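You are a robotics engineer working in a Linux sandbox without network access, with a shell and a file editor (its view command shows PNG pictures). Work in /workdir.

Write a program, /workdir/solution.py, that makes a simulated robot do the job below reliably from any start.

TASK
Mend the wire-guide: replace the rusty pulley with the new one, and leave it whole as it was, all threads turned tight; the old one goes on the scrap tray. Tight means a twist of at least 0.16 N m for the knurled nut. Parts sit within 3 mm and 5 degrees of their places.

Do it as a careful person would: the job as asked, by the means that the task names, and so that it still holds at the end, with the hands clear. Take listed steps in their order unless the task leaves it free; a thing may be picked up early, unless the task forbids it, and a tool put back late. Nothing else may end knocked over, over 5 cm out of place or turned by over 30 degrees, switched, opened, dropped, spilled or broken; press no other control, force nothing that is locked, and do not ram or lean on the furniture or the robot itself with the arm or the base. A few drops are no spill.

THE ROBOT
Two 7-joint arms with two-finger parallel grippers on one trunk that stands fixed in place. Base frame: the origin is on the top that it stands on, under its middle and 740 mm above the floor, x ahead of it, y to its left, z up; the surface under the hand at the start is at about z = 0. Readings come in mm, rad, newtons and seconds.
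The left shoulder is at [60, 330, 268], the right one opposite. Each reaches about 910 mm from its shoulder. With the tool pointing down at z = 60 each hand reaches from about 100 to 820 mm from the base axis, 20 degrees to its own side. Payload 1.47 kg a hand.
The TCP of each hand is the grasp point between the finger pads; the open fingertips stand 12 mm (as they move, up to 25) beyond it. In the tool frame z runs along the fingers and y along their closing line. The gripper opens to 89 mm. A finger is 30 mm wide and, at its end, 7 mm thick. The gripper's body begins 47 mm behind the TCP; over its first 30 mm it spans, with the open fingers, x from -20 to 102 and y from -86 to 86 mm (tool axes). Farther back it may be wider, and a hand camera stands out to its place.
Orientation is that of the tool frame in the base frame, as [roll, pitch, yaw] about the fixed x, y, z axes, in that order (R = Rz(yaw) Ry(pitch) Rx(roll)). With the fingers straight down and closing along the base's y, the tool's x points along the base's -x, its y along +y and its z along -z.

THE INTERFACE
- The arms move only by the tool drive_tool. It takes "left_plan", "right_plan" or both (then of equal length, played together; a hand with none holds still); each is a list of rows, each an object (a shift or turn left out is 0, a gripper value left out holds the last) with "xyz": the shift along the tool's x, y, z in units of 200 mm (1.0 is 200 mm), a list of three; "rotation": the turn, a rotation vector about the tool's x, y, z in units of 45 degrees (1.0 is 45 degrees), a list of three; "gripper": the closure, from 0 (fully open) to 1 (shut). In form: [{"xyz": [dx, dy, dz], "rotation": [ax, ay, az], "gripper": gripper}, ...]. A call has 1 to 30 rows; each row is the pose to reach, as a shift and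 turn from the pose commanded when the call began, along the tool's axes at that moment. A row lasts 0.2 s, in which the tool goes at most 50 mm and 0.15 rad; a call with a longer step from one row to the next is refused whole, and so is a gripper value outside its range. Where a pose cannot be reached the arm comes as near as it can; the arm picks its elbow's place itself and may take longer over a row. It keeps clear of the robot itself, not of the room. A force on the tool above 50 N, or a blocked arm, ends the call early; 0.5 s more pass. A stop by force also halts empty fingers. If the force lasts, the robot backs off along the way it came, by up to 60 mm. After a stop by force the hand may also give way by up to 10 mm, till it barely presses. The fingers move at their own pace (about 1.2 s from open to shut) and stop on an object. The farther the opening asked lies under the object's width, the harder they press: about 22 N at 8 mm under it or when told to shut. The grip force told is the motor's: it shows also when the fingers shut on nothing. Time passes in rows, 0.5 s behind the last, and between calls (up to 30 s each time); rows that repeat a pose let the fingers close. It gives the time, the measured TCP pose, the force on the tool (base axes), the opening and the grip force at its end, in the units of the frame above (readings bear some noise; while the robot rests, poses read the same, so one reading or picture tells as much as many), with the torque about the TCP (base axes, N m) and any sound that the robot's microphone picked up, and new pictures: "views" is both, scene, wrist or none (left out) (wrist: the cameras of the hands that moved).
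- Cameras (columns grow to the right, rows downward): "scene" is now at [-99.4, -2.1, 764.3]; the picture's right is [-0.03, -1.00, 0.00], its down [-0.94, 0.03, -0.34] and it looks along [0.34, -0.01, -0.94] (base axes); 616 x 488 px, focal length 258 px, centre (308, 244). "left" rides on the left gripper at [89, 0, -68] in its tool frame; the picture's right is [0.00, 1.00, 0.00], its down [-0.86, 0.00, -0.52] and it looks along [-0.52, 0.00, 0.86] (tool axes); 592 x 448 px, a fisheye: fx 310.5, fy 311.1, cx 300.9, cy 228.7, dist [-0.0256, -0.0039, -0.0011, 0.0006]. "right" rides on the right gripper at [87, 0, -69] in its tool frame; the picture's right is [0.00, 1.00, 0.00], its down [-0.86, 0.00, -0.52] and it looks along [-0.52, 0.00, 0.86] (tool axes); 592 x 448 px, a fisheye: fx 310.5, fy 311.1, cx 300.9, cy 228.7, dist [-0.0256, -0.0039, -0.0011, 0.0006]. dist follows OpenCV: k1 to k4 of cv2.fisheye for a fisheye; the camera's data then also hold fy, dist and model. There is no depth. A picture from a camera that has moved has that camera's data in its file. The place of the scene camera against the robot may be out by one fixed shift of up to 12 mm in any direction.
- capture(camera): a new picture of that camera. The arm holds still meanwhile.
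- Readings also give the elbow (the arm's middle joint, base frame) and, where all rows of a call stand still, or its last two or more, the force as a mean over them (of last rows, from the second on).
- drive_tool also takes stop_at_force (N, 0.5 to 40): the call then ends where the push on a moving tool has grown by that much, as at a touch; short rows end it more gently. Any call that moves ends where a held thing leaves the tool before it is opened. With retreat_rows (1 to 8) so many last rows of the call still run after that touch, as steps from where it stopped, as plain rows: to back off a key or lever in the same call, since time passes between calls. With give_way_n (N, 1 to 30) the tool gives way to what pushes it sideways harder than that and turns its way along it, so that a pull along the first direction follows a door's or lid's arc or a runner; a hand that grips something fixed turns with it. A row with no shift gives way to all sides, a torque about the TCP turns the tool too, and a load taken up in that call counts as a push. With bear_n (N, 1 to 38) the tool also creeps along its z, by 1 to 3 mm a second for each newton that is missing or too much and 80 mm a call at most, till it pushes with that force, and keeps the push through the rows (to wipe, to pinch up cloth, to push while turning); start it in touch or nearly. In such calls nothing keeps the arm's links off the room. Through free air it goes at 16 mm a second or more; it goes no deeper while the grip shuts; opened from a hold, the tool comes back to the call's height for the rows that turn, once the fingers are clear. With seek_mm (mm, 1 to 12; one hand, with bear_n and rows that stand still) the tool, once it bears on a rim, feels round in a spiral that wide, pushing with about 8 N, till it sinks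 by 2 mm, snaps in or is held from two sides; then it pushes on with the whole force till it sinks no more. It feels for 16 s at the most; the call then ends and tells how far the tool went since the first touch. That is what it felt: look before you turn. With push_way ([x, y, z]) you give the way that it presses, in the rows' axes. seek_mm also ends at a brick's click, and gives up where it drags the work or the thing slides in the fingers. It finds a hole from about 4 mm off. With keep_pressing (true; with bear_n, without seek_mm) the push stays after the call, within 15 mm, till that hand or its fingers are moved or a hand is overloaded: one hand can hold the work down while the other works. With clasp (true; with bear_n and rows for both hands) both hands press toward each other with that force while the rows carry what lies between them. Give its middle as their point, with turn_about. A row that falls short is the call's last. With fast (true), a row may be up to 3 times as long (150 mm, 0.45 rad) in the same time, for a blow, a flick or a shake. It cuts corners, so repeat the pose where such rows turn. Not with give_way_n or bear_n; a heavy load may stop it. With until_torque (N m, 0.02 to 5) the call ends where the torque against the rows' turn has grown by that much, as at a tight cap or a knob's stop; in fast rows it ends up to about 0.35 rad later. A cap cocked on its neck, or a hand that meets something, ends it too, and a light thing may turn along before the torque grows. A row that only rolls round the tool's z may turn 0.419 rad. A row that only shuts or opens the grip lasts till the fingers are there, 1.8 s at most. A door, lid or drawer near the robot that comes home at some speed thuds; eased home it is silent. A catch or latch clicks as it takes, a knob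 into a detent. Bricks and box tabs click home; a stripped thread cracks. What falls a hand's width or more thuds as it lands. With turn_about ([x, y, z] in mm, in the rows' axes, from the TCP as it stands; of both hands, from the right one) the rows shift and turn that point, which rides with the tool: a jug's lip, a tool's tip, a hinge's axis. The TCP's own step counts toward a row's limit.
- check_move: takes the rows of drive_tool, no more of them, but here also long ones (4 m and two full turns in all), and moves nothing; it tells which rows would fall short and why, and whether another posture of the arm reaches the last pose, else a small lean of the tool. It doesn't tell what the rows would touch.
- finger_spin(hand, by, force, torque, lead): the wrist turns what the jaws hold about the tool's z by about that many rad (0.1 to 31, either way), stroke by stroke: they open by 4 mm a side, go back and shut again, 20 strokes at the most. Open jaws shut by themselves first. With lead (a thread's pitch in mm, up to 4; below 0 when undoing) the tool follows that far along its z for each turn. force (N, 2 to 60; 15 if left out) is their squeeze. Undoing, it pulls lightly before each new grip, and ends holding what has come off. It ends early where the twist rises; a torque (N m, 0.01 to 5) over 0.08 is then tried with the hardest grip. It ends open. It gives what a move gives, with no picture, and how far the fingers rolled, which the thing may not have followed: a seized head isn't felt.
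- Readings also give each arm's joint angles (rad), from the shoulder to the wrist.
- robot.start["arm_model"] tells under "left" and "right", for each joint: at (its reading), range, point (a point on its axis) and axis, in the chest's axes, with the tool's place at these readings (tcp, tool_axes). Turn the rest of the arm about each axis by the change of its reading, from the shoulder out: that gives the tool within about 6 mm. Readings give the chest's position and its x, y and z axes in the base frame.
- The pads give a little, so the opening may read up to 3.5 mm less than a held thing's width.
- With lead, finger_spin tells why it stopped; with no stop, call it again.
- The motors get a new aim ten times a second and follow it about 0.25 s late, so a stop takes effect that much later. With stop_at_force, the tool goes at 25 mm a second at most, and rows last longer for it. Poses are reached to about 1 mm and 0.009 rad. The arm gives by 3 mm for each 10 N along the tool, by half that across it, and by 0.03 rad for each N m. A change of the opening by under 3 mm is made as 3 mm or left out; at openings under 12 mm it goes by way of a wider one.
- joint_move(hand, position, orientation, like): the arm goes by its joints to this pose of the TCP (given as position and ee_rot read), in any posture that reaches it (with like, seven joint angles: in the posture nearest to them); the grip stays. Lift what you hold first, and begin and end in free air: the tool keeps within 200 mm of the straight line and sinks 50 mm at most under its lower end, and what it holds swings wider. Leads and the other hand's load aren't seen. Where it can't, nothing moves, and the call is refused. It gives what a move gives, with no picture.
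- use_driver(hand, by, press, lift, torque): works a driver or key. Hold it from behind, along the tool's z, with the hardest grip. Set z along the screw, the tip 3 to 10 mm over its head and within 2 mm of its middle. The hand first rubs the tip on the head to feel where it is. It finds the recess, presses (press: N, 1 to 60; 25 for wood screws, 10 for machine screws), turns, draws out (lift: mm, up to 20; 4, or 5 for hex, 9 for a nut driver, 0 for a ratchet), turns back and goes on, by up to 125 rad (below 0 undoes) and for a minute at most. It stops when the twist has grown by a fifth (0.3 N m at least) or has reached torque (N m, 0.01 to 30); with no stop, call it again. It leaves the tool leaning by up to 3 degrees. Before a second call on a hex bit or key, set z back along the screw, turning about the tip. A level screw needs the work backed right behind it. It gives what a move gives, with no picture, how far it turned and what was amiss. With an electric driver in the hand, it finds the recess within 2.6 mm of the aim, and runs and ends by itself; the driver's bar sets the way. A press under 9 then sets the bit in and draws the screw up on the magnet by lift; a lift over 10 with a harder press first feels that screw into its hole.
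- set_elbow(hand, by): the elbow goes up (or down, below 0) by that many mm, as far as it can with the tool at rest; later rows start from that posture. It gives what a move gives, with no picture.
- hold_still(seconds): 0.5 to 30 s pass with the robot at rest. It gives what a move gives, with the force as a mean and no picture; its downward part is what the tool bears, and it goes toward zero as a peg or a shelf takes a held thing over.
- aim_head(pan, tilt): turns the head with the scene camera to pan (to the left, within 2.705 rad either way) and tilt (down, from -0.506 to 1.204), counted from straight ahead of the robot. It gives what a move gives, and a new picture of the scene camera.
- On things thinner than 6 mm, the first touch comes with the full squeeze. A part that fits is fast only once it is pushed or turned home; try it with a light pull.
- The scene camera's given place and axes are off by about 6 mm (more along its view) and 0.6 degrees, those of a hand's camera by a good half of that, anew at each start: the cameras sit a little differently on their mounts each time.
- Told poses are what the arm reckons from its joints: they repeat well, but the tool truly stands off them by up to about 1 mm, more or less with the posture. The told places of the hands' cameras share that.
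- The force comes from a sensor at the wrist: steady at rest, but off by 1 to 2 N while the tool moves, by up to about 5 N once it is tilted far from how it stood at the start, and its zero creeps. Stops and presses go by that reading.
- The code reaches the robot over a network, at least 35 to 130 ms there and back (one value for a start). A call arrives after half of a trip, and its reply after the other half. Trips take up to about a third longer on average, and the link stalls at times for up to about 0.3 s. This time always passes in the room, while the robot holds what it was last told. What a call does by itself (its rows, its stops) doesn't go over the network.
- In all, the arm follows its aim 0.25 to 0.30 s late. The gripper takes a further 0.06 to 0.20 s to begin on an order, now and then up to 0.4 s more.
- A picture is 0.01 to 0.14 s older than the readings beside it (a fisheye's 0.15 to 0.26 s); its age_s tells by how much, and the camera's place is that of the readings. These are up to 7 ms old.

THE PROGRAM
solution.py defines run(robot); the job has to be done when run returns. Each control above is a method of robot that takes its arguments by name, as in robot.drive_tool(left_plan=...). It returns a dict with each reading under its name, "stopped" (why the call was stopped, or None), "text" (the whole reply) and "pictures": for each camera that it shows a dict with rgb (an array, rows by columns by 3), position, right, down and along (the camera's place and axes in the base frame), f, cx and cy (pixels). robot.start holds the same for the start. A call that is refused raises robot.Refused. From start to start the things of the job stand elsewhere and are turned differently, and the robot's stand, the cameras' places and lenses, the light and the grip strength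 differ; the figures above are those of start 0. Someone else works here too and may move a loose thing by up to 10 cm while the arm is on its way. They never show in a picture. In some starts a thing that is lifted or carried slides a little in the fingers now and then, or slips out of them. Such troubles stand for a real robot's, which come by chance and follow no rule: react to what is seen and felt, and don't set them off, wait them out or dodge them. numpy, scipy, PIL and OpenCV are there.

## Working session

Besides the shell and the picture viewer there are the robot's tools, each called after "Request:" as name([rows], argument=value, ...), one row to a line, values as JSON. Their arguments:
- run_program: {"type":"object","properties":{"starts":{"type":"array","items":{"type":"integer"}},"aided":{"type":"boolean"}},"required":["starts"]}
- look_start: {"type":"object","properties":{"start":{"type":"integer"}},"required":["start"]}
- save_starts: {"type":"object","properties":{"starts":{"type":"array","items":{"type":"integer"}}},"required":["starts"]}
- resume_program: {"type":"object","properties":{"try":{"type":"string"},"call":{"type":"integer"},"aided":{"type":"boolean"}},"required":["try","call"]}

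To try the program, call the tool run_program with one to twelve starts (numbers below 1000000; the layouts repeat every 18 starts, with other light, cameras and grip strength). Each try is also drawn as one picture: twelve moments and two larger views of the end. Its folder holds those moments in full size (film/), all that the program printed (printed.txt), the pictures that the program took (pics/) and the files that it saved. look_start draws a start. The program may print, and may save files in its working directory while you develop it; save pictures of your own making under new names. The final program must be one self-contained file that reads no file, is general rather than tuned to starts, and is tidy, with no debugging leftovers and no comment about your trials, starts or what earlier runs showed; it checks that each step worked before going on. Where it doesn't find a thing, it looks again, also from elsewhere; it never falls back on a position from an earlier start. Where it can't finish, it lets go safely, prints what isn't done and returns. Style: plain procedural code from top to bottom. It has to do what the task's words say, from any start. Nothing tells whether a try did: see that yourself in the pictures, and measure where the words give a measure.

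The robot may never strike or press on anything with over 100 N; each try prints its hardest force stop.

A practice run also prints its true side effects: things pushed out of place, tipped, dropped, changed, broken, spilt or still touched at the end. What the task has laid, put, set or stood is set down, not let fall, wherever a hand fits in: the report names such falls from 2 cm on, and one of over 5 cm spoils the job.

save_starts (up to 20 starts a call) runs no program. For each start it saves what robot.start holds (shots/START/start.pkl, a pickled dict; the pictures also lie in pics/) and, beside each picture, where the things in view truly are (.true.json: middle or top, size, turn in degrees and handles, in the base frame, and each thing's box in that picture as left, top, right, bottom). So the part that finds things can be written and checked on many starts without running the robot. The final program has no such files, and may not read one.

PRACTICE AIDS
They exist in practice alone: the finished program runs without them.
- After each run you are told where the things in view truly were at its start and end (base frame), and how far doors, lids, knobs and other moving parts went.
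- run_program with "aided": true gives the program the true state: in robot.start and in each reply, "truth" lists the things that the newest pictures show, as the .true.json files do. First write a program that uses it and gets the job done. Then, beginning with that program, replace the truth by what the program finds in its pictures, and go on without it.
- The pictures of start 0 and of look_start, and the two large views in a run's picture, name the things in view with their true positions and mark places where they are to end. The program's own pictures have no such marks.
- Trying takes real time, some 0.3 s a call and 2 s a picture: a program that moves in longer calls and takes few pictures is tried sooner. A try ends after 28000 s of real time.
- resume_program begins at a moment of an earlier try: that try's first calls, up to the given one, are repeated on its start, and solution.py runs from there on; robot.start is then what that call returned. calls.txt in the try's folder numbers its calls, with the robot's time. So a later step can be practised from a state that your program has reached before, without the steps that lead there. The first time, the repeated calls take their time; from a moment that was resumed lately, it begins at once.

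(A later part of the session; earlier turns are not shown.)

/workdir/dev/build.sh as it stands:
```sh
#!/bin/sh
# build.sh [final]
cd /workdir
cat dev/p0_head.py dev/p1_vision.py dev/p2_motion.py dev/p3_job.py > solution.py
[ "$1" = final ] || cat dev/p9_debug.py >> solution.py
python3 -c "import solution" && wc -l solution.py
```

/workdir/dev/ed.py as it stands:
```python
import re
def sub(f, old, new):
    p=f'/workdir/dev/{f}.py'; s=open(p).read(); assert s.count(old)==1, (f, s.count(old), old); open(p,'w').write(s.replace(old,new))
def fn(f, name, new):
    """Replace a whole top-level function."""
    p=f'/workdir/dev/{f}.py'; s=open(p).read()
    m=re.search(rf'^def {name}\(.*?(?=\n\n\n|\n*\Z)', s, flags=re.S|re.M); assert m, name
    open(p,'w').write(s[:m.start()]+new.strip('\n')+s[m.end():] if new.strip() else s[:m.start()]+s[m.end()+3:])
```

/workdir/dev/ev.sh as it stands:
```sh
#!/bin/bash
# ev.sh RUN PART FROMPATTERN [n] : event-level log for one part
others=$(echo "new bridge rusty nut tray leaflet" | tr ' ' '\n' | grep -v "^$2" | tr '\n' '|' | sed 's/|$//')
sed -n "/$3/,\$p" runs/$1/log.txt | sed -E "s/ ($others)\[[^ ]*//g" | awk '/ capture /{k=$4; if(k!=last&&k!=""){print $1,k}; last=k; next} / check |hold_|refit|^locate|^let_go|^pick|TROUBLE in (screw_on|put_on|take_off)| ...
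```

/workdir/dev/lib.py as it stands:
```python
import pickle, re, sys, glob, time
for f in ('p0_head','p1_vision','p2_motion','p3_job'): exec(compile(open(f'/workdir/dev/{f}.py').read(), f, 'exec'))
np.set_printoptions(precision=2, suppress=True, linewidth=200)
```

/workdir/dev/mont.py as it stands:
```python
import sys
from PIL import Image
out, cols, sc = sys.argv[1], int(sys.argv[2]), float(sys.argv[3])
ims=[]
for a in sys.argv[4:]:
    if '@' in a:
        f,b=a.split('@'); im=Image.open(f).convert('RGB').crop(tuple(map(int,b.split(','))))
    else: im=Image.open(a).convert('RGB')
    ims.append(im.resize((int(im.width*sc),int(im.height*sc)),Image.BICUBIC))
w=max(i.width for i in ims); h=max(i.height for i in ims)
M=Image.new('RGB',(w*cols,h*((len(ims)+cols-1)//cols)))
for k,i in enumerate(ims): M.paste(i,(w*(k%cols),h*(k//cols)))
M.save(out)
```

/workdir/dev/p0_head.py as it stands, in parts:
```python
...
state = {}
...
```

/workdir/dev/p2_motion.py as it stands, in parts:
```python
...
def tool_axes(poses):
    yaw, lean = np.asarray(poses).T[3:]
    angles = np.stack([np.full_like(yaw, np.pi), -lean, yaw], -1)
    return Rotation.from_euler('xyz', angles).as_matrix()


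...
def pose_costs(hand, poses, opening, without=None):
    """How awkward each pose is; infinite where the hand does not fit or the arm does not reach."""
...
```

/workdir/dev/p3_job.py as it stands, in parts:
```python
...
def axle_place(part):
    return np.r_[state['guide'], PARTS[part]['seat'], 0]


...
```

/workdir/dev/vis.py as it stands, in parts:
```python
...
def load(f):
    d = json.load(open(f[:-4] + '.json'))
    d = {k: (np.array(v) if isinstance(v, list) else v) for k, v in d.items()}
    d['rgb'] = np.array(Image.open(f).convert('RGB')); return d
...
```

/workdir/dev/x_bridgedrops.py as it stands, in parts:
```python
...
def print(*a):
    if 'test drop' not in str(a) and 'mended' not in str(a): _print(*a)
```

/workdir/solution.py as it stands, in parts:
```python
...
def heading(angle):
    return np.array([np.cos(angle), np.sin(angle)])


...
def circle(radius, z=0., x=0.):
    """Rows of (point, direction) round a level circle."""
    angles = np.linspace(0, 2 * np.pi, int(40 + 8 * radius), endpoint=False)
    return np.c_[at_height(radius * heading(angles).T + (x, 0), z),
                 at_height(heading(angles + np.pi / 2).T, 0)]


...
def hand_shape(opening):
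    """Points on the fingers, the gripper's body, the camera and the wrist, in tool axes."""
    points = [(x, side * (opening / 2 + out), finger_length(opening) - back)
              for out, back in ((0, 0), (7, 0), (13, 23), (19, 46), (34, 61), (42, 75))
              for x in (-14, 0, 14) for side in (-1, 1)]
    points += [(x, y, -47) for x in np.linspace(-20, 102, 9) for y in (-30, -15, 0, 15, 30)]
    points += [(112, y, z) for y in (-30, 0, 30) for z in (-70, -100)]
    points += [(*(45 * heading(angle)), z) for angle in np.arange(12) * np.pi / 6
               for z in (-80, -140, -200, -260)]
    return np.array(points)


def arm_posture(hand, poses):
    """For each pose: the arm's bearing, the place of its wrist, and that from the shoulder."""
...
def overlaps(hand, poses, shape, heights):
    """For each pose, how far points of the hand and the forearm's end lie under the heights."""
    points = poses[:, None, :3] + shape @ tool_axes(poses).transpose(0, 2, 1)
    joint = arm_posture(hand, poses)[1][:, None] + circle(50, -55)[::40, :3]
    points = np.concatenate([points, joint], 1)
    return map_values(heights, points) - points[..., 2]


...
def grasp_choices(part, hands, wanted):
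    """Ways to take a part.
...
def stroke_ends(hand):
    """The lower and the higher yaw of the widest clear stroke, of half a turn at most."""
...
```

View /workdir/runs/038_start464/film.png

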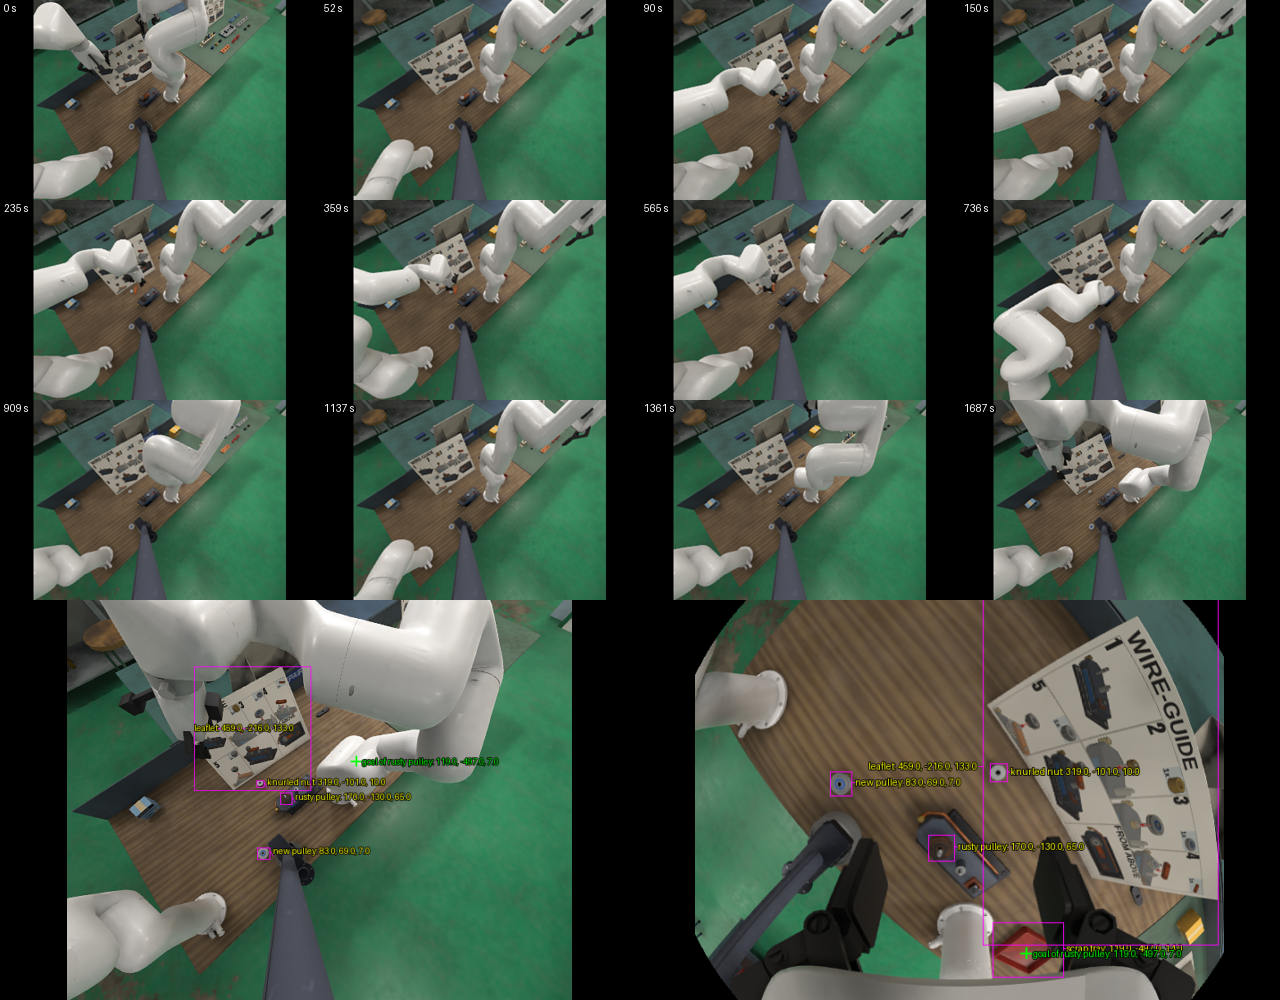

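```bash
cd /workdir && dev/ev.sh 038_start464 bridge "#527 " 16; sed -n '/#527 /,$p' runs/038_start464/log.txt | grep -m1 -B2 "test drop" | cut -c1-100; cat > /tmp/t.py <<'E'
exec(open('/workdir/dev/lib.py').read())
state.update(pickle.load(open('runs/038_start464/state.pkl','rb'))); state['guide'][:]=(170,-130,-1.571)
state['at']={'rusty pulley':axle_place('rusty pulley')}
for z in (57,41.5,35,22):
    p=np.array([294.7,-20.5,z,0.78,1.044]); t=(np.array([170,-130,94.5])-p[:3])@tool_axes(p)
    print('z',z,'axle tip in tool axes',t,'radius %.0f'%np.hypot(*t[:2]),'cost',pose_costs('left',p[None],88))
E
python3 /tmp/t.py
```

```text
 #527 738.7 l 4 stop4 [294.7,-20.5,41.5] [-1.044,0.78] w 75.9 28.2 J [ 1.8 -0.5 -0.6 2.5] E [ 33 110 465] the force on the tool pa
 #534 747.6 l 9 stop3 [331.4,124.7,21.1] [-1.194,0.773] w 75.9 27.7 J [ 1.8 -0.6 -0.8 2.7] E [ 38 122 481] TOUCH
#537 bridge[335,129,5]-46/0
 found bridge 0.80 [335.12 128.85 -0.82 0. 0. ]
 found bridge 0.76 [335.12 127.85 -0.81 0. 0. ]
TROUBLE in sits_well test drop
put_on bridge
search bridge
#562 bridge[48,-20,-735]-57/0
 sight bridge 3 0.16 [ 196.67 -147.06 -1.56 51. 0. ]
 sight bridge 3 0.00 None
 find_leaflet -> 0.72 [ 361.5 -210.1 6.21]
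 sight bridge 3 0.00 None
 sight bridge 3 0.18 [ 181.44 -496.92 -1.38 18. 0. ]
TROUBLE in search the bridge is not to be seen
TROUBLE in pick the bridge is not to be seen
  #554 774.1 drive l 1  [169.8, -156.4, 137.7] [-0.003, -1.581] F [0.1, -0.3, -1.3] M 0.0 w 22.1 28.
  #555 775.8 drive l 3  [160.9, -119.9, 138.2] [-0.003, -1.579] F [0.3, -0.3, 0.1] M 0.01 w 36.3 0.1
TROUBLE in sits_well test drop
z 57 axle tip in tool axes [ -50.87   -9.85 -162.05] radius 52 cost [15.26]
z 41.5 axle tip in tool axes [ -37.47   -9.85 -169.85] radius 39 cost [15.26]
z 35 axle tip in tool axes [ -31.86   -9.85 -173.11] radius 33 cost [17.68]
z 22 axle tip in tool axes [ -20.62   -9.85 -179.65] radius 23 cost [17.68]
```

```bash
cd /workdir && python3 - <<'E'
import sys; sys.path.insert(0,'dev')
from ed import *
sub('p2_motion', """    points += [(*(45 * heading(angle)), z) for angle in np.arange(12) * np.pi / 6
               for z in (-80, -140, -200, -260)]""",
"""    points += [(*(45 * heading(angle)), z) for angle in np.arange(16) * np.pi / 8
               for z in np.linspace(-80, -260, 11)]""")
sub('p2_motion', """    joint = arm_posture(hand, poses)[1][:, None] + circle(50, -55)[::40, :3]
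    points = np.concatenate([points, joint], 1)""",
"""    disc = np.vstack([circle(radius, -55)[::25, :3] for radius in (10, 30, 50)])
    points = np.concatenate([points, arm_posture(hand, poses)[1][:, None] + disc], 1)""")
E
python3 /tmp/t.py
cat > /tmp/cmp.py <<'E'
import pickle, glob, time, numpy as np, importlib.util
np.set_printoptions(precision=2, suppress=True)
def mod(f):
    s=importlib.util.spec_from_file_location('m',f); m=importlib.util.module_from_spec(s); s.loader.exec_module(m); return m
old,new=mod('dev/final_033.py'),mod('solution.py')
ds=sorted(glob.glob('runs/034_start4[23]*'))+sorted(glob.glob('runs/036_start43*'))
for d in ds:
    row=[]
    for m in (old,new):
        m.state.clear(); m.state.update(pickle.load(open(d+'/state.pkl','rb'))); t=time.process_time()
        ch=m.grasp_choices('new pulley',m.SIDE,m.state['worker']); c=min(ch,key=lambda c:c[0])
        row.append('%4d %s %s %s %.1fs'%(len(ch),c[1][0],c[2][3:],np.array(m.stroke_ends(m.state['worker'])),time.process_time()-t))
    print(d[-3:],*row,sep=' | ')
E
dev/build.sh final && python3 /tmp/cmp.py
```

```text
z 57 axle tip in tool axes [ -50.87   -9.85 -162.05] radius 52 cost [17.26]
z 41.5 axle tip in tool axes [ -37.47   -9.85 -169.85] radius 39 cost [inf]
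z 35 axle tip in tool axes [ -31.86   -9.85 -173.11] radius 33 cost [inf]
z 22 axle tip in tool axes [ -20.62   -9.85 -179.65] radius 23 cost [inf]
1558 solution.py
420 |  278 r [0.52 0.  ] [-0.53  2.61] 0.2s |  278 r [0.52 0.  ] [-0.53  2.61] 0.2s
421 |  333 r [5.76 0.  ] [-0.01  3.13] 0.2s |  317 r [5.76 0.  ] [-0.01  3.13] 0.2s
422 | 1238 r [1.05 0.  ] [-0.75  2.39] 0.2s | 1230 r [1.05 0.  ] [-0.75  2.39] 0.2s
423 |   70 r [3.14 0.  ] [-0.74  2.4 ] 0.2s |   65 r [3.14 0.  ] [-0.74  2.4 ] 0.2s
424 |  911 r [1.05 0.  ] [-0.27  2.87] 0.2s |  899 r [1.05 0.  ] [-0.27  2.87] 0.2s
425 |  190 l [ 5.76 -0.6 ] [-0.02  3.12] 0.2s |  188 l [ 5.76 -0.6 ] [-0.02  3.12] 0.2s
426 |   81 l [ 0.26 -0.6 ] [-0.75  2.39] 0.2s |   81 l [ 0.26 -0.6 ] [-0.75  2.39] 0.2s
427 |  188 l [ 0.26 -0.45] [-0.74  2.4 ] 0.2s |  188 l [ 0.26 -0.45] [-0.74  2.4 ] 0.2s
428 |  487 l [0. 0.] [-2.64  0.5 ] 0.2s |  472 l [0.52 0.  ] [-2.64  0.5 ] 0.2s
429 |    9 r [2.62 0.3 ] [-0.01  3.13] 0.2s |    8 r [2.62 0.3 ] [-0.01  3.13] 0.2s
430 |  166 l [ 4.19 -0.6 ] [-0.01  3.13] 0.1s |  162 l [ 4.19 -0.6 ] [-0.01  3.13] 0.2s
431 |  174 l [ 4.97 -0.6 ] [-0.36  2.78] 0.2s |  174 l [ 4.97 -0.6 ] [-0.36  2.78] 0.2s
432 |   37 l [ 4.71 -0.6 ] [-0.52  2.62] 0.2s |   37 l [ 4.71 -0.6 ] [-0.52  2.62] 0.2s
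433 | 1772 l [5.5 0. ] [-2.4   0.74] 0.1s | 1763 l [5.5 0. ] [-2.4   0.74] 0.2s
434 |  443 r [ 6.02 -0.15] [-0.15  2.99] 0.1s |  443 r [ 6.02 -0.15] [-0.15  2.99] 0.2s
435 |  215 r [3.14 0.15] [-0.73  2.41] 0.2s |  200 r [3.4  0.15] [-0.73  2.41] 0.2s
436 |  179 l [ 4.97 -0.6 ] [-0.61  2.53] 0.1s |  179 l [ 4.97 -0.6 ] [-0.61  2.53] 0.2s
437 |  894 r [1.31 0.  ] [-0.01  3.13] 0.2s |  894 r [1.31 0.  ] [-0.01  3.13] 0.2s
```

```bash
cd /workdir && dev/ev.sh 038_start469 bridge "^put_on bridge" 200 | grep -v "^put_on\|^search" | grep -B5 "fingers missed"; grep -B1 "TROUBLE in pick the fingers missed" runs/038_start469/log.txt runs/038_start466/log.txt -h | grep drive | sed -E 's/ J .*//' ; echo; dev/ev.sh 038_start466 bridge "^put_on bridge" 200 | grep -v "^put_on\|^search" | grep -B4 -A2 "fingers missed"
```

```text
TROUBLE in sits_well test drop
 sight bridge 3 0.67 [588.5 65.98 -1.98 0. -0.13]
 found bridge 0.47 [592.1 72.38 -2.04 0. -0.13]
 found bridge 0.51 [591.5 71.58 -2.01 0. -0.13]
 #492 499.7 r 1 [580.5,80.4,27.7] [0.307,2.702] w 55.1 1.7 J [ 0.8 -0.1 -0.3 -1.7] E [ 237 -153 428] the held thing left the tool
TROUBLE in pick the fingers missed the bridge
 sight bridge 3 0.70 [591.82 61.15 -1.92 0. -0.13]
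 found bridge 0.47 [593.02 62.55 -1.99 0. -0.13]
 #564 629.6 r 1 [588.3,67.0,28.3] [0.455,2.721] w 61.6 0.2 J [ 0.9 -0.2 -0.5 -1.6] E [ 221 -143 434] the held thing left the tool
TROUBLE in pick the fingers missed the bridge
--
#709 bridge[575,-14,5]88/0
 sight bridge 3 0.75 [571.57 -17.06 -1.62 0. 0. ]
 found bridge 0.78 [574.97 -14.26 -1.6 0. 0. ]
 found bridge 0.77 [574.77 -14.06 -1.61 0. 0. ]
 #911 950.7 l 1 [560.9,-15.0,27.9] [-0.608,-0.038] w 61.2 0.1 J [ 0.7 -0.1 -1.3 1.8] E [219 196 481] the held thing left the tool
TROUBLE in pick the fingers missed the bridge
  #492 499.7 drive r 1  [580.5, 80.4, 27.7] [0.307, 2.702] F [-0.4, 0.8, 4.0] M 0.01 w 55.1 1.7
  #564 629.6 drive r 1  [588.3, 67.0, 28.3] [0.455, 2.721] F [-0.3, -0.4, -0.3] M 0.05 w 61.6 0.2
  #911 950.7 drive l 1  [560.9, -15.0, 27.9] [-0.608, -0.038] F [0.3, -0.9, -0.5] M 0.03 w 61.2 0.1
  #463 468.8 drive r 1  [285.3, 82.6, 45.1] [-0.002, 1.918] F [-0.1, 0.0, 0.3] M 0.02 w 6.8 0.1

 sight bridge 3 0.34 [297.74 58.21 -1.2 14. 0. ]
 sight bridge 3 0.09 [ 122.84 -131.92 0.78 0. 0. ]
 found bridge 0.49 [285.54 82.28 1.92 14. 0. ]
 found bridge 0.50 [284.94 82.28 1.92 14. 0. ]
TROUBLE in pick the fingers missed the bridge
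 sight bridge 3 0.41 [285.33 80.06 -1.2 0. 0. ]
 sight bridge 3 0.33 [294.73 55.4 -1.2 0. 0. ]
```

```bash
cd /workdir && dev/build.sh final && awk 'length>100' solution.py | wc -l && cp solution.py dev/final_039.py
```

```text
1558 solution.py
0
```

Request:
run_program(starts=[500,501,502,503,504,505,506,507,508,509,510,511])

```text
start 500: the program ran to its end; ended at 1603 s after 1393 calls; force stops 0; side effects: wh nut on the floor; picture: runs/039_start500/film.png
truly, at the start (base frame, mm): new pulley middle [83.0, 69.0, 7.0], turned 48.0 degrees; pulley bridge middle [170.0, -156.0, 77.0], turned -90.0 degrees; knurled nut middle [170.0, -130.0, 92.0], turned -90.0 degrees; rusty pulley middle [170.0, -130.0, 65.0], turned -90.0 degrees; scrap tray middle [119.0, -497.0, 14.0], turned 11.0 degrees; leaflet middle [458.0, -216.0, 133.0], turned -94.0 degrees; clamp strap middle [420.0, -570.0, 6.0], turned -93.0 degrees
truly, at the end (base frame, mm): new pulley middle [83.0, 69.0, 7.0], turned 48.0 degrees; pulley bridge middle [170.0, -156.0, 77.0], turned -90.0 degrees; rusty pulley middle [170.0, -130.0, 65.0], turned -90.0 degrees; scrap tray middle [119.0, -497.0, 14.0], turned 11.0 degrees; guide wheel carton middle [545.0, 300.0, 25.0], turned -82.0 degrees
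Could not take the nut off: the nut slipped out of the fingers
Could not take the nut off: the nut is not to be seen
Could not take the nut off: the nut is not to be seen
Could not take the nut off: the nut is not to be seen
Could not take the nut off: the nut is not to be seen
Could not take the nut off: the nut is not to be seen
Could not take the nut off: the nut is not to be seen
Not done: take the nut off; take the bridge off; put the rusty pulley on the tray; put the new pulley on; put the bridge back; screw the nut on tight

start 501: the program ran to its end; ended at 504 s after 337 calls; force stops 0; side effects: none; picture: runs/039_start501/film.png
truly, at the start (base frame, mm): new pulley middle [92.0, 49.0, 7.0], turned 70.0 degrees; pulley bridge middle [170.0, 44.0, 77.0], turned -90.0 degrees; knurled nut middle [170.0, 70.0, 92.0], turned -90.0 degrees; rusty pulley middle [170.0, 70.0, 65.0], turned -90.0 degrees; scrap tray middle [69.0, -159.0, 14.0], turned -163.0 degrees; leaflet middle [382.0, 69.0, 133.0], turned -103.0 degrees; clamp strap middle [420.0, -370.0, 6.0], turned -93.0 degrees
truly, at the end (base frame, mm): new pulley middle [170.0, 70.0, 65.0], turned 168.0 degrees; pulley bridge middle [170.0, 44.0, 77.0], turned -90.0 degrees; knurled nut middle [170.0, 70.0, 92.0], turned -7.0 degrees; rusty pulley middle [69.0, -157.0, 11.0], turned -99.0 degrees; scrap tray middle [69.0, -159.0, 14.0], turned -163.0 degrees; leaflet middle [382.0, 69.0, 133.0], turned -103.0 degrees
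Could not put the new pulley on: the new pulley slipped out of the fingers
The wire-guide is mended; the nut was turned to 0.29 N m.

start 502: the program ran to its end; ended at 510 s after 342 calls; force stops 0; side effects: none; picture: runs/039_start502/film.png
truly, at the start (base frame, mm): new pulley middle [-3.0, 221.0, 7.0], turned 5.0 degrees; pulley bridge middle [170.0, 44.0, 77.0], turned -90.0 degrees; knurled nut middle [170.0, 70.0, 92.0], turned -90.0 degrees; rusty pulley middle [170.0, 70.0, 65.0], turned -90.0 degrees; scrap tray middle [151.0, -183.0, 14.0], turned -46.0 degrees; leaflet middle [490.0, -15.0, 133.0], turned -88.0 degrees; guide wheel carton middle [545.0, 500.0, 25.0], turned -82.0 degrees
truly, at the end (base frame, mm): new pulley middle [170.0, 70.0, 65.0], turned 46.0 degrees; pulley bridge middle [170.0, 44.0, 77.0], turned -90.0 degrees; knurled nut middle [170.0, 70.0, 92.0], turned -53.0 degrees; rusty pulley middle [151.0, -183.0, 11.0], turned -110.0 degrees; scrap tray middle [151.0, -183.0, 14.0], turned -46.0 degrees; leaflet middle [490.0, -15.0, 133.0], turned -88.0 degrees
The wire-guide is mended; the nut was turned to 0.24 N m.

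start 503: the program ran to its end; ended at 681 s after 441 calls; force stops 0; side effects: none; picture: runs/039_start503/film.png
truly, at the start (base frame, mm): new pulley middle [90.0, 210.0, 7.0], turned 129.0 degrees; pulley bridge middle [170.0, -56.0, 77.0], turned -90.0 degrees; knurled nut middle [170.0, -30.0, 92.0], turned -90.0 degrees; rusty pulley middle [170.0, -30.0, 65.0], turned -90.0 degrees; scrap tray middle [223.0, -367.0, 14.0], turned -27.0 degrees; leaflet middle [394.0, -31.0, 133.0], turned -75.0 degrees
truly, at the end (base frame, mm): pulley spacer middle [170.0, -30.0, 52.0], turned -90.0 degrees; new pulley middle [170.0, -30.0, 65.0], turned -135.0 degrees; pulley bridge middle [170.0, -56.0, 77.0], turned -89.0 degrees; knurled nut middle [170.0, -30.0, 92.0], turned 61.0 degrees; rusty pulley middle [225.0, -368.0, 11.0], turned -170.0 degrees; scrap tray middle [223.0, -367.0, 14.0], turned -27.0 degrees; leaflet middle [394.0, -31.0, 133.0], turned -75.0 degrees
Could not put the new pulley on: the fingers missed the new pulley
The wire-guide is mended; the nut was turned to 0.25 N m.

start 504: the program ran to its end; ended at 473 s after 319 calls; force stops 0; side effects: none; picture: runs/039_start504/film.png
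truly, at the start (base frame, mm): new pulley middle [74.0, 225.0, 7.0], turned 178.0 degrees; pulley bridge middle [170.0, 44.0, 77.0], turned -90.0 degrees; knurled nut middle [170.0, 70.0, 92.0], turned -90.0 degrees; rusty pulley middle [170.0, 70.0, 65.0], turned -90.0 degrees; scrap tray middle [203.0, -198.0, 14.0], turned -145.0 degrees; leaflet middle [474.0, 82.0, 133.0], turned -86.0 degrees; clamp strap middle [420.0, -370.0, 6.0], turned -93.0 degrees
truly, at the end (base frame, mm): new pulley middle [170.0, 70.0, 65.0], turned -167.0 degrees; pulley bridge middle [170.0, 44.0, 77.0], turned -90.0 degrees; knurled nut middle [170.0, 70.0, 92.0], turned 50.0 degrees; rusty pulley middle [206.0, -198.0, 11.0], turned -117.0 degrees; scrap tray middle [203.0, -198.0, 14.0], turned -145.0 degrees; leaflet middle [474.0, 82.0, 133.0], turned -86.0 degrees
The wire-guide is mended; the nut was turned to 0.24 N m.

start 505: the program ran to its end; ended at 418 s after 257 calls; force stops 0; side effects: none; picture: runs/039_start505/film.png
truly, at the start (base frame, mm): new pulley middle [459.0, -135.0, 7.0], turned -164.0 degrees; pulley bridge middle [380.0, 6.0, 77.0], turned 90.0 degrees; knurled nut middle [380.0, -20.0, 92.0], turned 90.0 degrees; rusty pulley middle [380.0, -20.0, 65.0], turned 90.0 degrees; scrap tray middle [399.0, 328.0, 14.0], turned -130.0 degrees; leaflet middle [203.0, -9.0, 133.0], turned 93.0 degrees
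truly, at the end (base frame, mm): new pulley middle [380.0, -20.0, 65.0], turned 166.0 degrees; pulley bridge middle [380.0, 6.0, 77.0], turned 90.0 degrees; knurled nut middle [380.0, -20.0, 92.0], turned -75.0 degrees; rusty pulley middle [401.0, 326.0, 11.0], turned 72.0 degrees; scrap tray middle [399.0, 328.0, 14.0], turned -130.0 degrees; leaflet middle [203.0, -9.0, 133.0], turned 93.0 degrees; guide wheel carton middle [5.0, -450.0, 25.0], turned 98.0 degrees
The wire-guide is mended; the nut was turned to 0.25 N m.

start 506: the program ran to its end; ended at 432 s after 256 calls; force stops 0; side effects: none; picture: runs/039_start506/film.png
truly, at the start (base frame, mm): new pulley middle [197.0, 252.0, 7.0], turned 9.0 degrees; pulley bridge middle [120.0, 44.0, 77.0], turned -90.0 degrees; knurled nut middle [120.0, 70.0, 92.0], turned -90.0 degrees; rusty pulley middle [120.0, 70.0, 65.0], turned -90.0 degrees; scrap tray middle [177.0, -170.0, 14.0], turned 121.0 degrees; leaflet middle [407.0, 115.0, 133.0], turned -99.0 degrees; guide wheel carton middle [495.0, 500.0, 25.0], turned -82.0 degrees
truly, at the end (base frame, mm): new pulley middle [120.0, 70.0, 65.0], turned 85.0 degrees; pulley bridge middle [120.0, 44.0, 77.0], turned -90.0 degrees; knurled nut middle [120.0, 70.0, 92.0], turned 59.0 degrees; rusty pulley middle [177.0, -168.0, 11.0], turned -101.0 degrees; scrap tray middle [177.0, -170.0, 14.0], turned 121.0 degrees; leaflet middle [407.0, 115.0, 133.0], turned -99.0 degrees
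The wire-guide is mended; the nut was turned to 0.25 N m.

start 507: the program ran to its end; ended at 469 s after 491 calls; force stops 0; side effects: none; picture: runs/039_start507/film.png
truly, at the start (base frame, mm): new pulley middle [59.0, 136.0, 7.0], turned -135.0 degrees; pulley bridge middle [170.0, 144.0, 77.0], turned -90.0 degrees; knurled nut middle [170.0, 170.0, 92.0], turned -90.0 degrees; rusty pulley middle [170.0, 170.0, 65.0], turned -90.0 degrees; scrap tray middle [301.0, -88.0, 14.0], turned -49.0 degrees; leaflet middle [376.0, 244.0, 133.0], turned -88.0 degrees; guide wheel carton middle [545.0, 600.0, 25.0], turned -82.0 degrees
truly, at the end (base frame, mm): new pulley middle [170.0, 170.0, 65.0], turned -177.0 degrees; pulley bridge middle [170.0, 144.0, 77.0], turned -89.0 degrees; knurled nut middle [170.0, 170.0, 92.0], turned 53.0 degrees; rusty pulley middle [304.0, -89.0, 11.0], turned -50.0 degrees; scrap tray middle [301.0, -88.0, 14.0], turned -49.0 degrees; leaflet middle [376.0, 244.0, 133.0], turned -88.0 degrees
The wire-guide is mended; the nut was turned to 0.25 N m.

start 508: the program ran to its end; ended at 504 s after 315 calls; force stops 0; side effects: none; picture: runs/039_start508/film.png
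truly, at the start (base frame, mm): new pulley middle [91.0, 210.0, 7.0], turned -124.0 degrees; pulley bridge middle [170.0, -56.0, 77.0], turned -90.0 degrees; knurled nut middle [170.0, -30.0, 92.0], turned -90.0 degrees; rusty pulley middle [170.0, -30.0, 65.0], turned -90.0 degrees; scrap tray middle [269.0, -331.0, 14.0], turned 11.0 degrees; leaflet middle [418.0, 15.0, 133.0], turned -94.0 degrees; clamp strap middle [420.0, -470.0, 6.0], turned -93.0 degrees
truly, at the end (base frame, mm): new pulley middle [170.0, -30.0, 65.0], turned 162.0 degrees; pulley bridge middle [170.0, -56.0, 77.0], turned -90.0 degrees; knurled nut middle [170.0, -30.0, 92.0], turned 93.0 degrees; rusty pulley middle [272.0, -331.0, 11.0], turned -147.0 degrees; scrap tray middle [268.0, -331.0, 14.0], turned 11.0 degrees; leaflet middle [418.0, 15.0, 133.0], turned -94.0 degrees
The wire-guide is mended; the nut was turned to 0.25 N m.

start 509: the program ran to its end; ended at 525 s after 366 calls; force stops 0; side effects: none; picture: runs/039_start509/film.png
truly, at the start (base frame, mm): new pulley middle [261.0, 227.0, 7.0], turned 148.0 degrees; pulley bridge middle [170.0, 44.0, 77.0], turned -90.0 degrees; knurled nut middle [170.0, 70.0, 92.0], turned -90.0 degrees; rusty pulley middle [170.0, 70.0, 65.0], turned -90.0 degrees; scrap tray middle [192.0, -172.0, 14.0], turned 36.0 degrees; leaflet middle [441.0, 74.0, 133.0], turned -97.0 degrees; guide wheel carton middle [545.0, 500.0, 25.0], turned -82.0 degrees
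truly, at the end (base frame, mm): new pulley middle [170.0, 70.0, 65.0], turned 163.0 degrees; pulley bridge middle [170.0, 44.0, 77.0], turned -90.0 degrees; knurled nut middle [170.0, 70.0, 92.0], turned 45.0 degrees; rusty pulley middle [192.0, -172.0, 11.0], turned -102.0 degrees; scrap tray middle [193.0, -172.0, 14.0], turned 36.0 degrees; leaflet middle [441.0, 74.0, 133.0], turned -97.0 degrees
Could not take the bridge off: the bridge slipped out of the fingers
The wire-guide is mended; the nut was turned to 0.33 N m.

start 510: the program ran to its end; ended at 430 s after 284 calls; force stops 0; side effects: none; picture: runs/039_start510/film.png
truly, at the start (base frame, mm): new pulley middle [224.0, 117.0, 7.0], turned 76.0 degrees; pulley bridge middle [170.0, 44.0, 77.0], turned -90.0 degrees; knurled nut middle [170.0, 70.0, 92.0], turned -90.0 degrees; rusty pulley middle [170.0, 70.0, 65.0], turned -90.0 degrees; scrap tray middle [50.0, -144.0, 14.0], turned 85.0 degrees; leaflet middle [475.0, 116.0, 133.0], turned -85.0 degrees; guide wheel carton middle [545.0, 500.0, 25.0], turned -82.0 degrees
truly, at the end (base frame, mm): new pulley middle [170.0, 70.0, 65.0], turned 110.0 degrees; pulley bridge middle [170.0, 44.0, 77.0], turned -90.0 degrees; knurled nut middle [170.0, 70.0, 92.0], turned 51.0 degrees; rusty pulley middle [51.0, -143.0, 11.0], turned -95.0 degrees; scrap tray middle [50.0, -144.0, 14.0], turned 85.0 degrees; leaflet middle [475.0, 116.0, 133.0], turned -85.0 degrees
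The wire-guide is mended; the nut was turned to 0.27 N m.

start 511: the program ran to its end; ended at 414 s after 283 calls; force stops 0; side effects: none; picture: runs/039_start511/film.png
truly, at the start (base frame, mm): new pulley middle [135.0, 166.0, 7.0], turned 85.0 degrees; pulley bridge middle [170.0, 44.0, 77.0], turned -90.0 degrees; knurled nut middle [170.0, 70.0, 92.0], turned -90.0 degrees; rusty pulley middle [170.0, 70.0, 65.0], turned -90.0 degrees; scrap tray middle [75.0, -155.0, 14.0], turned -110.0 degrees; leaflet middle [431.0, 184.0, 133.0], turned -98.0 degrees; guide wheel carton middle [545.0, 500.0, 25.0], turned -82.0 degrees
truly, at the end (base frame, mm): new pulley middle [170.0, 70.0, 65.0], turned 174.0 degrees; pulley bridge middle [170.0, 44.0, 77.0], turned -90.0 degrees; knurled nut middle [170.0, 70.0, 92.0], turned 37.0 degrees; rusty pulley middle [76.0, -150.0, 11.0], turned -89.0 degrees; scrap tray middle [75.0, -155.0, 14.0], turned -110.0 degrees; leaflet middle [431.0, 184.0, 133.0], turned -98.0 degrees
The wire-guide is mended; the nut was turned to 0.26 N m.
```

```bash
cd /workdir; ls runs/039_start500/pics/*.png | sort -V | sed -n '13,19p' | xargs -n1 basename | tr '\n' ' '; sed -n 88,118p runs/039_start500/calls.txt | tr '\n' ';'; ls runs/039_start500/film; for f in $(ls runs/039_start500/pics/*.json | sort -V | sed -n '15,17p'); do python3 -c "
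import json,numpy as np;d=json.load(open('$f'));A=np.array([d['right'],d['down'],d['along']]).T;T=np.array([[0,1,0],[-.86,0,-.52],[-.52,0,.86]]).T;R=A@T.T;print('tcp',(d['position']-R@[89,0,-68]).round())"; done; python3 dev/mont.py /tmp/m.png 3 0.85 $(ls runs/039_start500/pics/*.png | sort -V | sed -n '14,19p')
```

```text
062_left.png 065_left.png 071_left.png 127_left.png 133_left.png 138_left.png 290_left.png 88 165.8 s drive_tool;89 169.6 s drive_tool;90 171.8 s drive_tool;91 172.8 s drive_tool;92 173.8 s drive_tool;93 174.2 s check_move;94 174.3 s check_move;95 175.8 s drive_tool;96 177.1 s drive_tool;97 179.5 s drive_tool;98 179.6 s check_move;99 179.7 s check_move;100 183.3 s drive_tool;101 186.3 s drive_tool;102 187.4 s hold_still;103 187.4 s capture;104 187.6 s check_move;105 187.7 s check_move;106 191.3 s drive_tool;107 192.3 s hold_still;108 192.4 s capture;109 192.6 s check_move;110 192.7 s check_move;111 196.7 s drive_tool;112 197.7 s hold_still;113 197.8 s capture;114 207.3 s check_move;115 207.4 s check_move;116 207.4 s check_move;117 207.5 s check_move;118 207.6 s check_move;00_0s.png
01_57s.png
02_95s.png
03_160s.png
04_234s.png
05_367s.png
06_523s.png
07_785s.png
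08_921s.png
09_1136s.png
10_1327s.png
11_1603s.png
tcp [ 173. -156.  171.]
tcp [200. -73. 199.]
tcp [197. -70. 199.]
```

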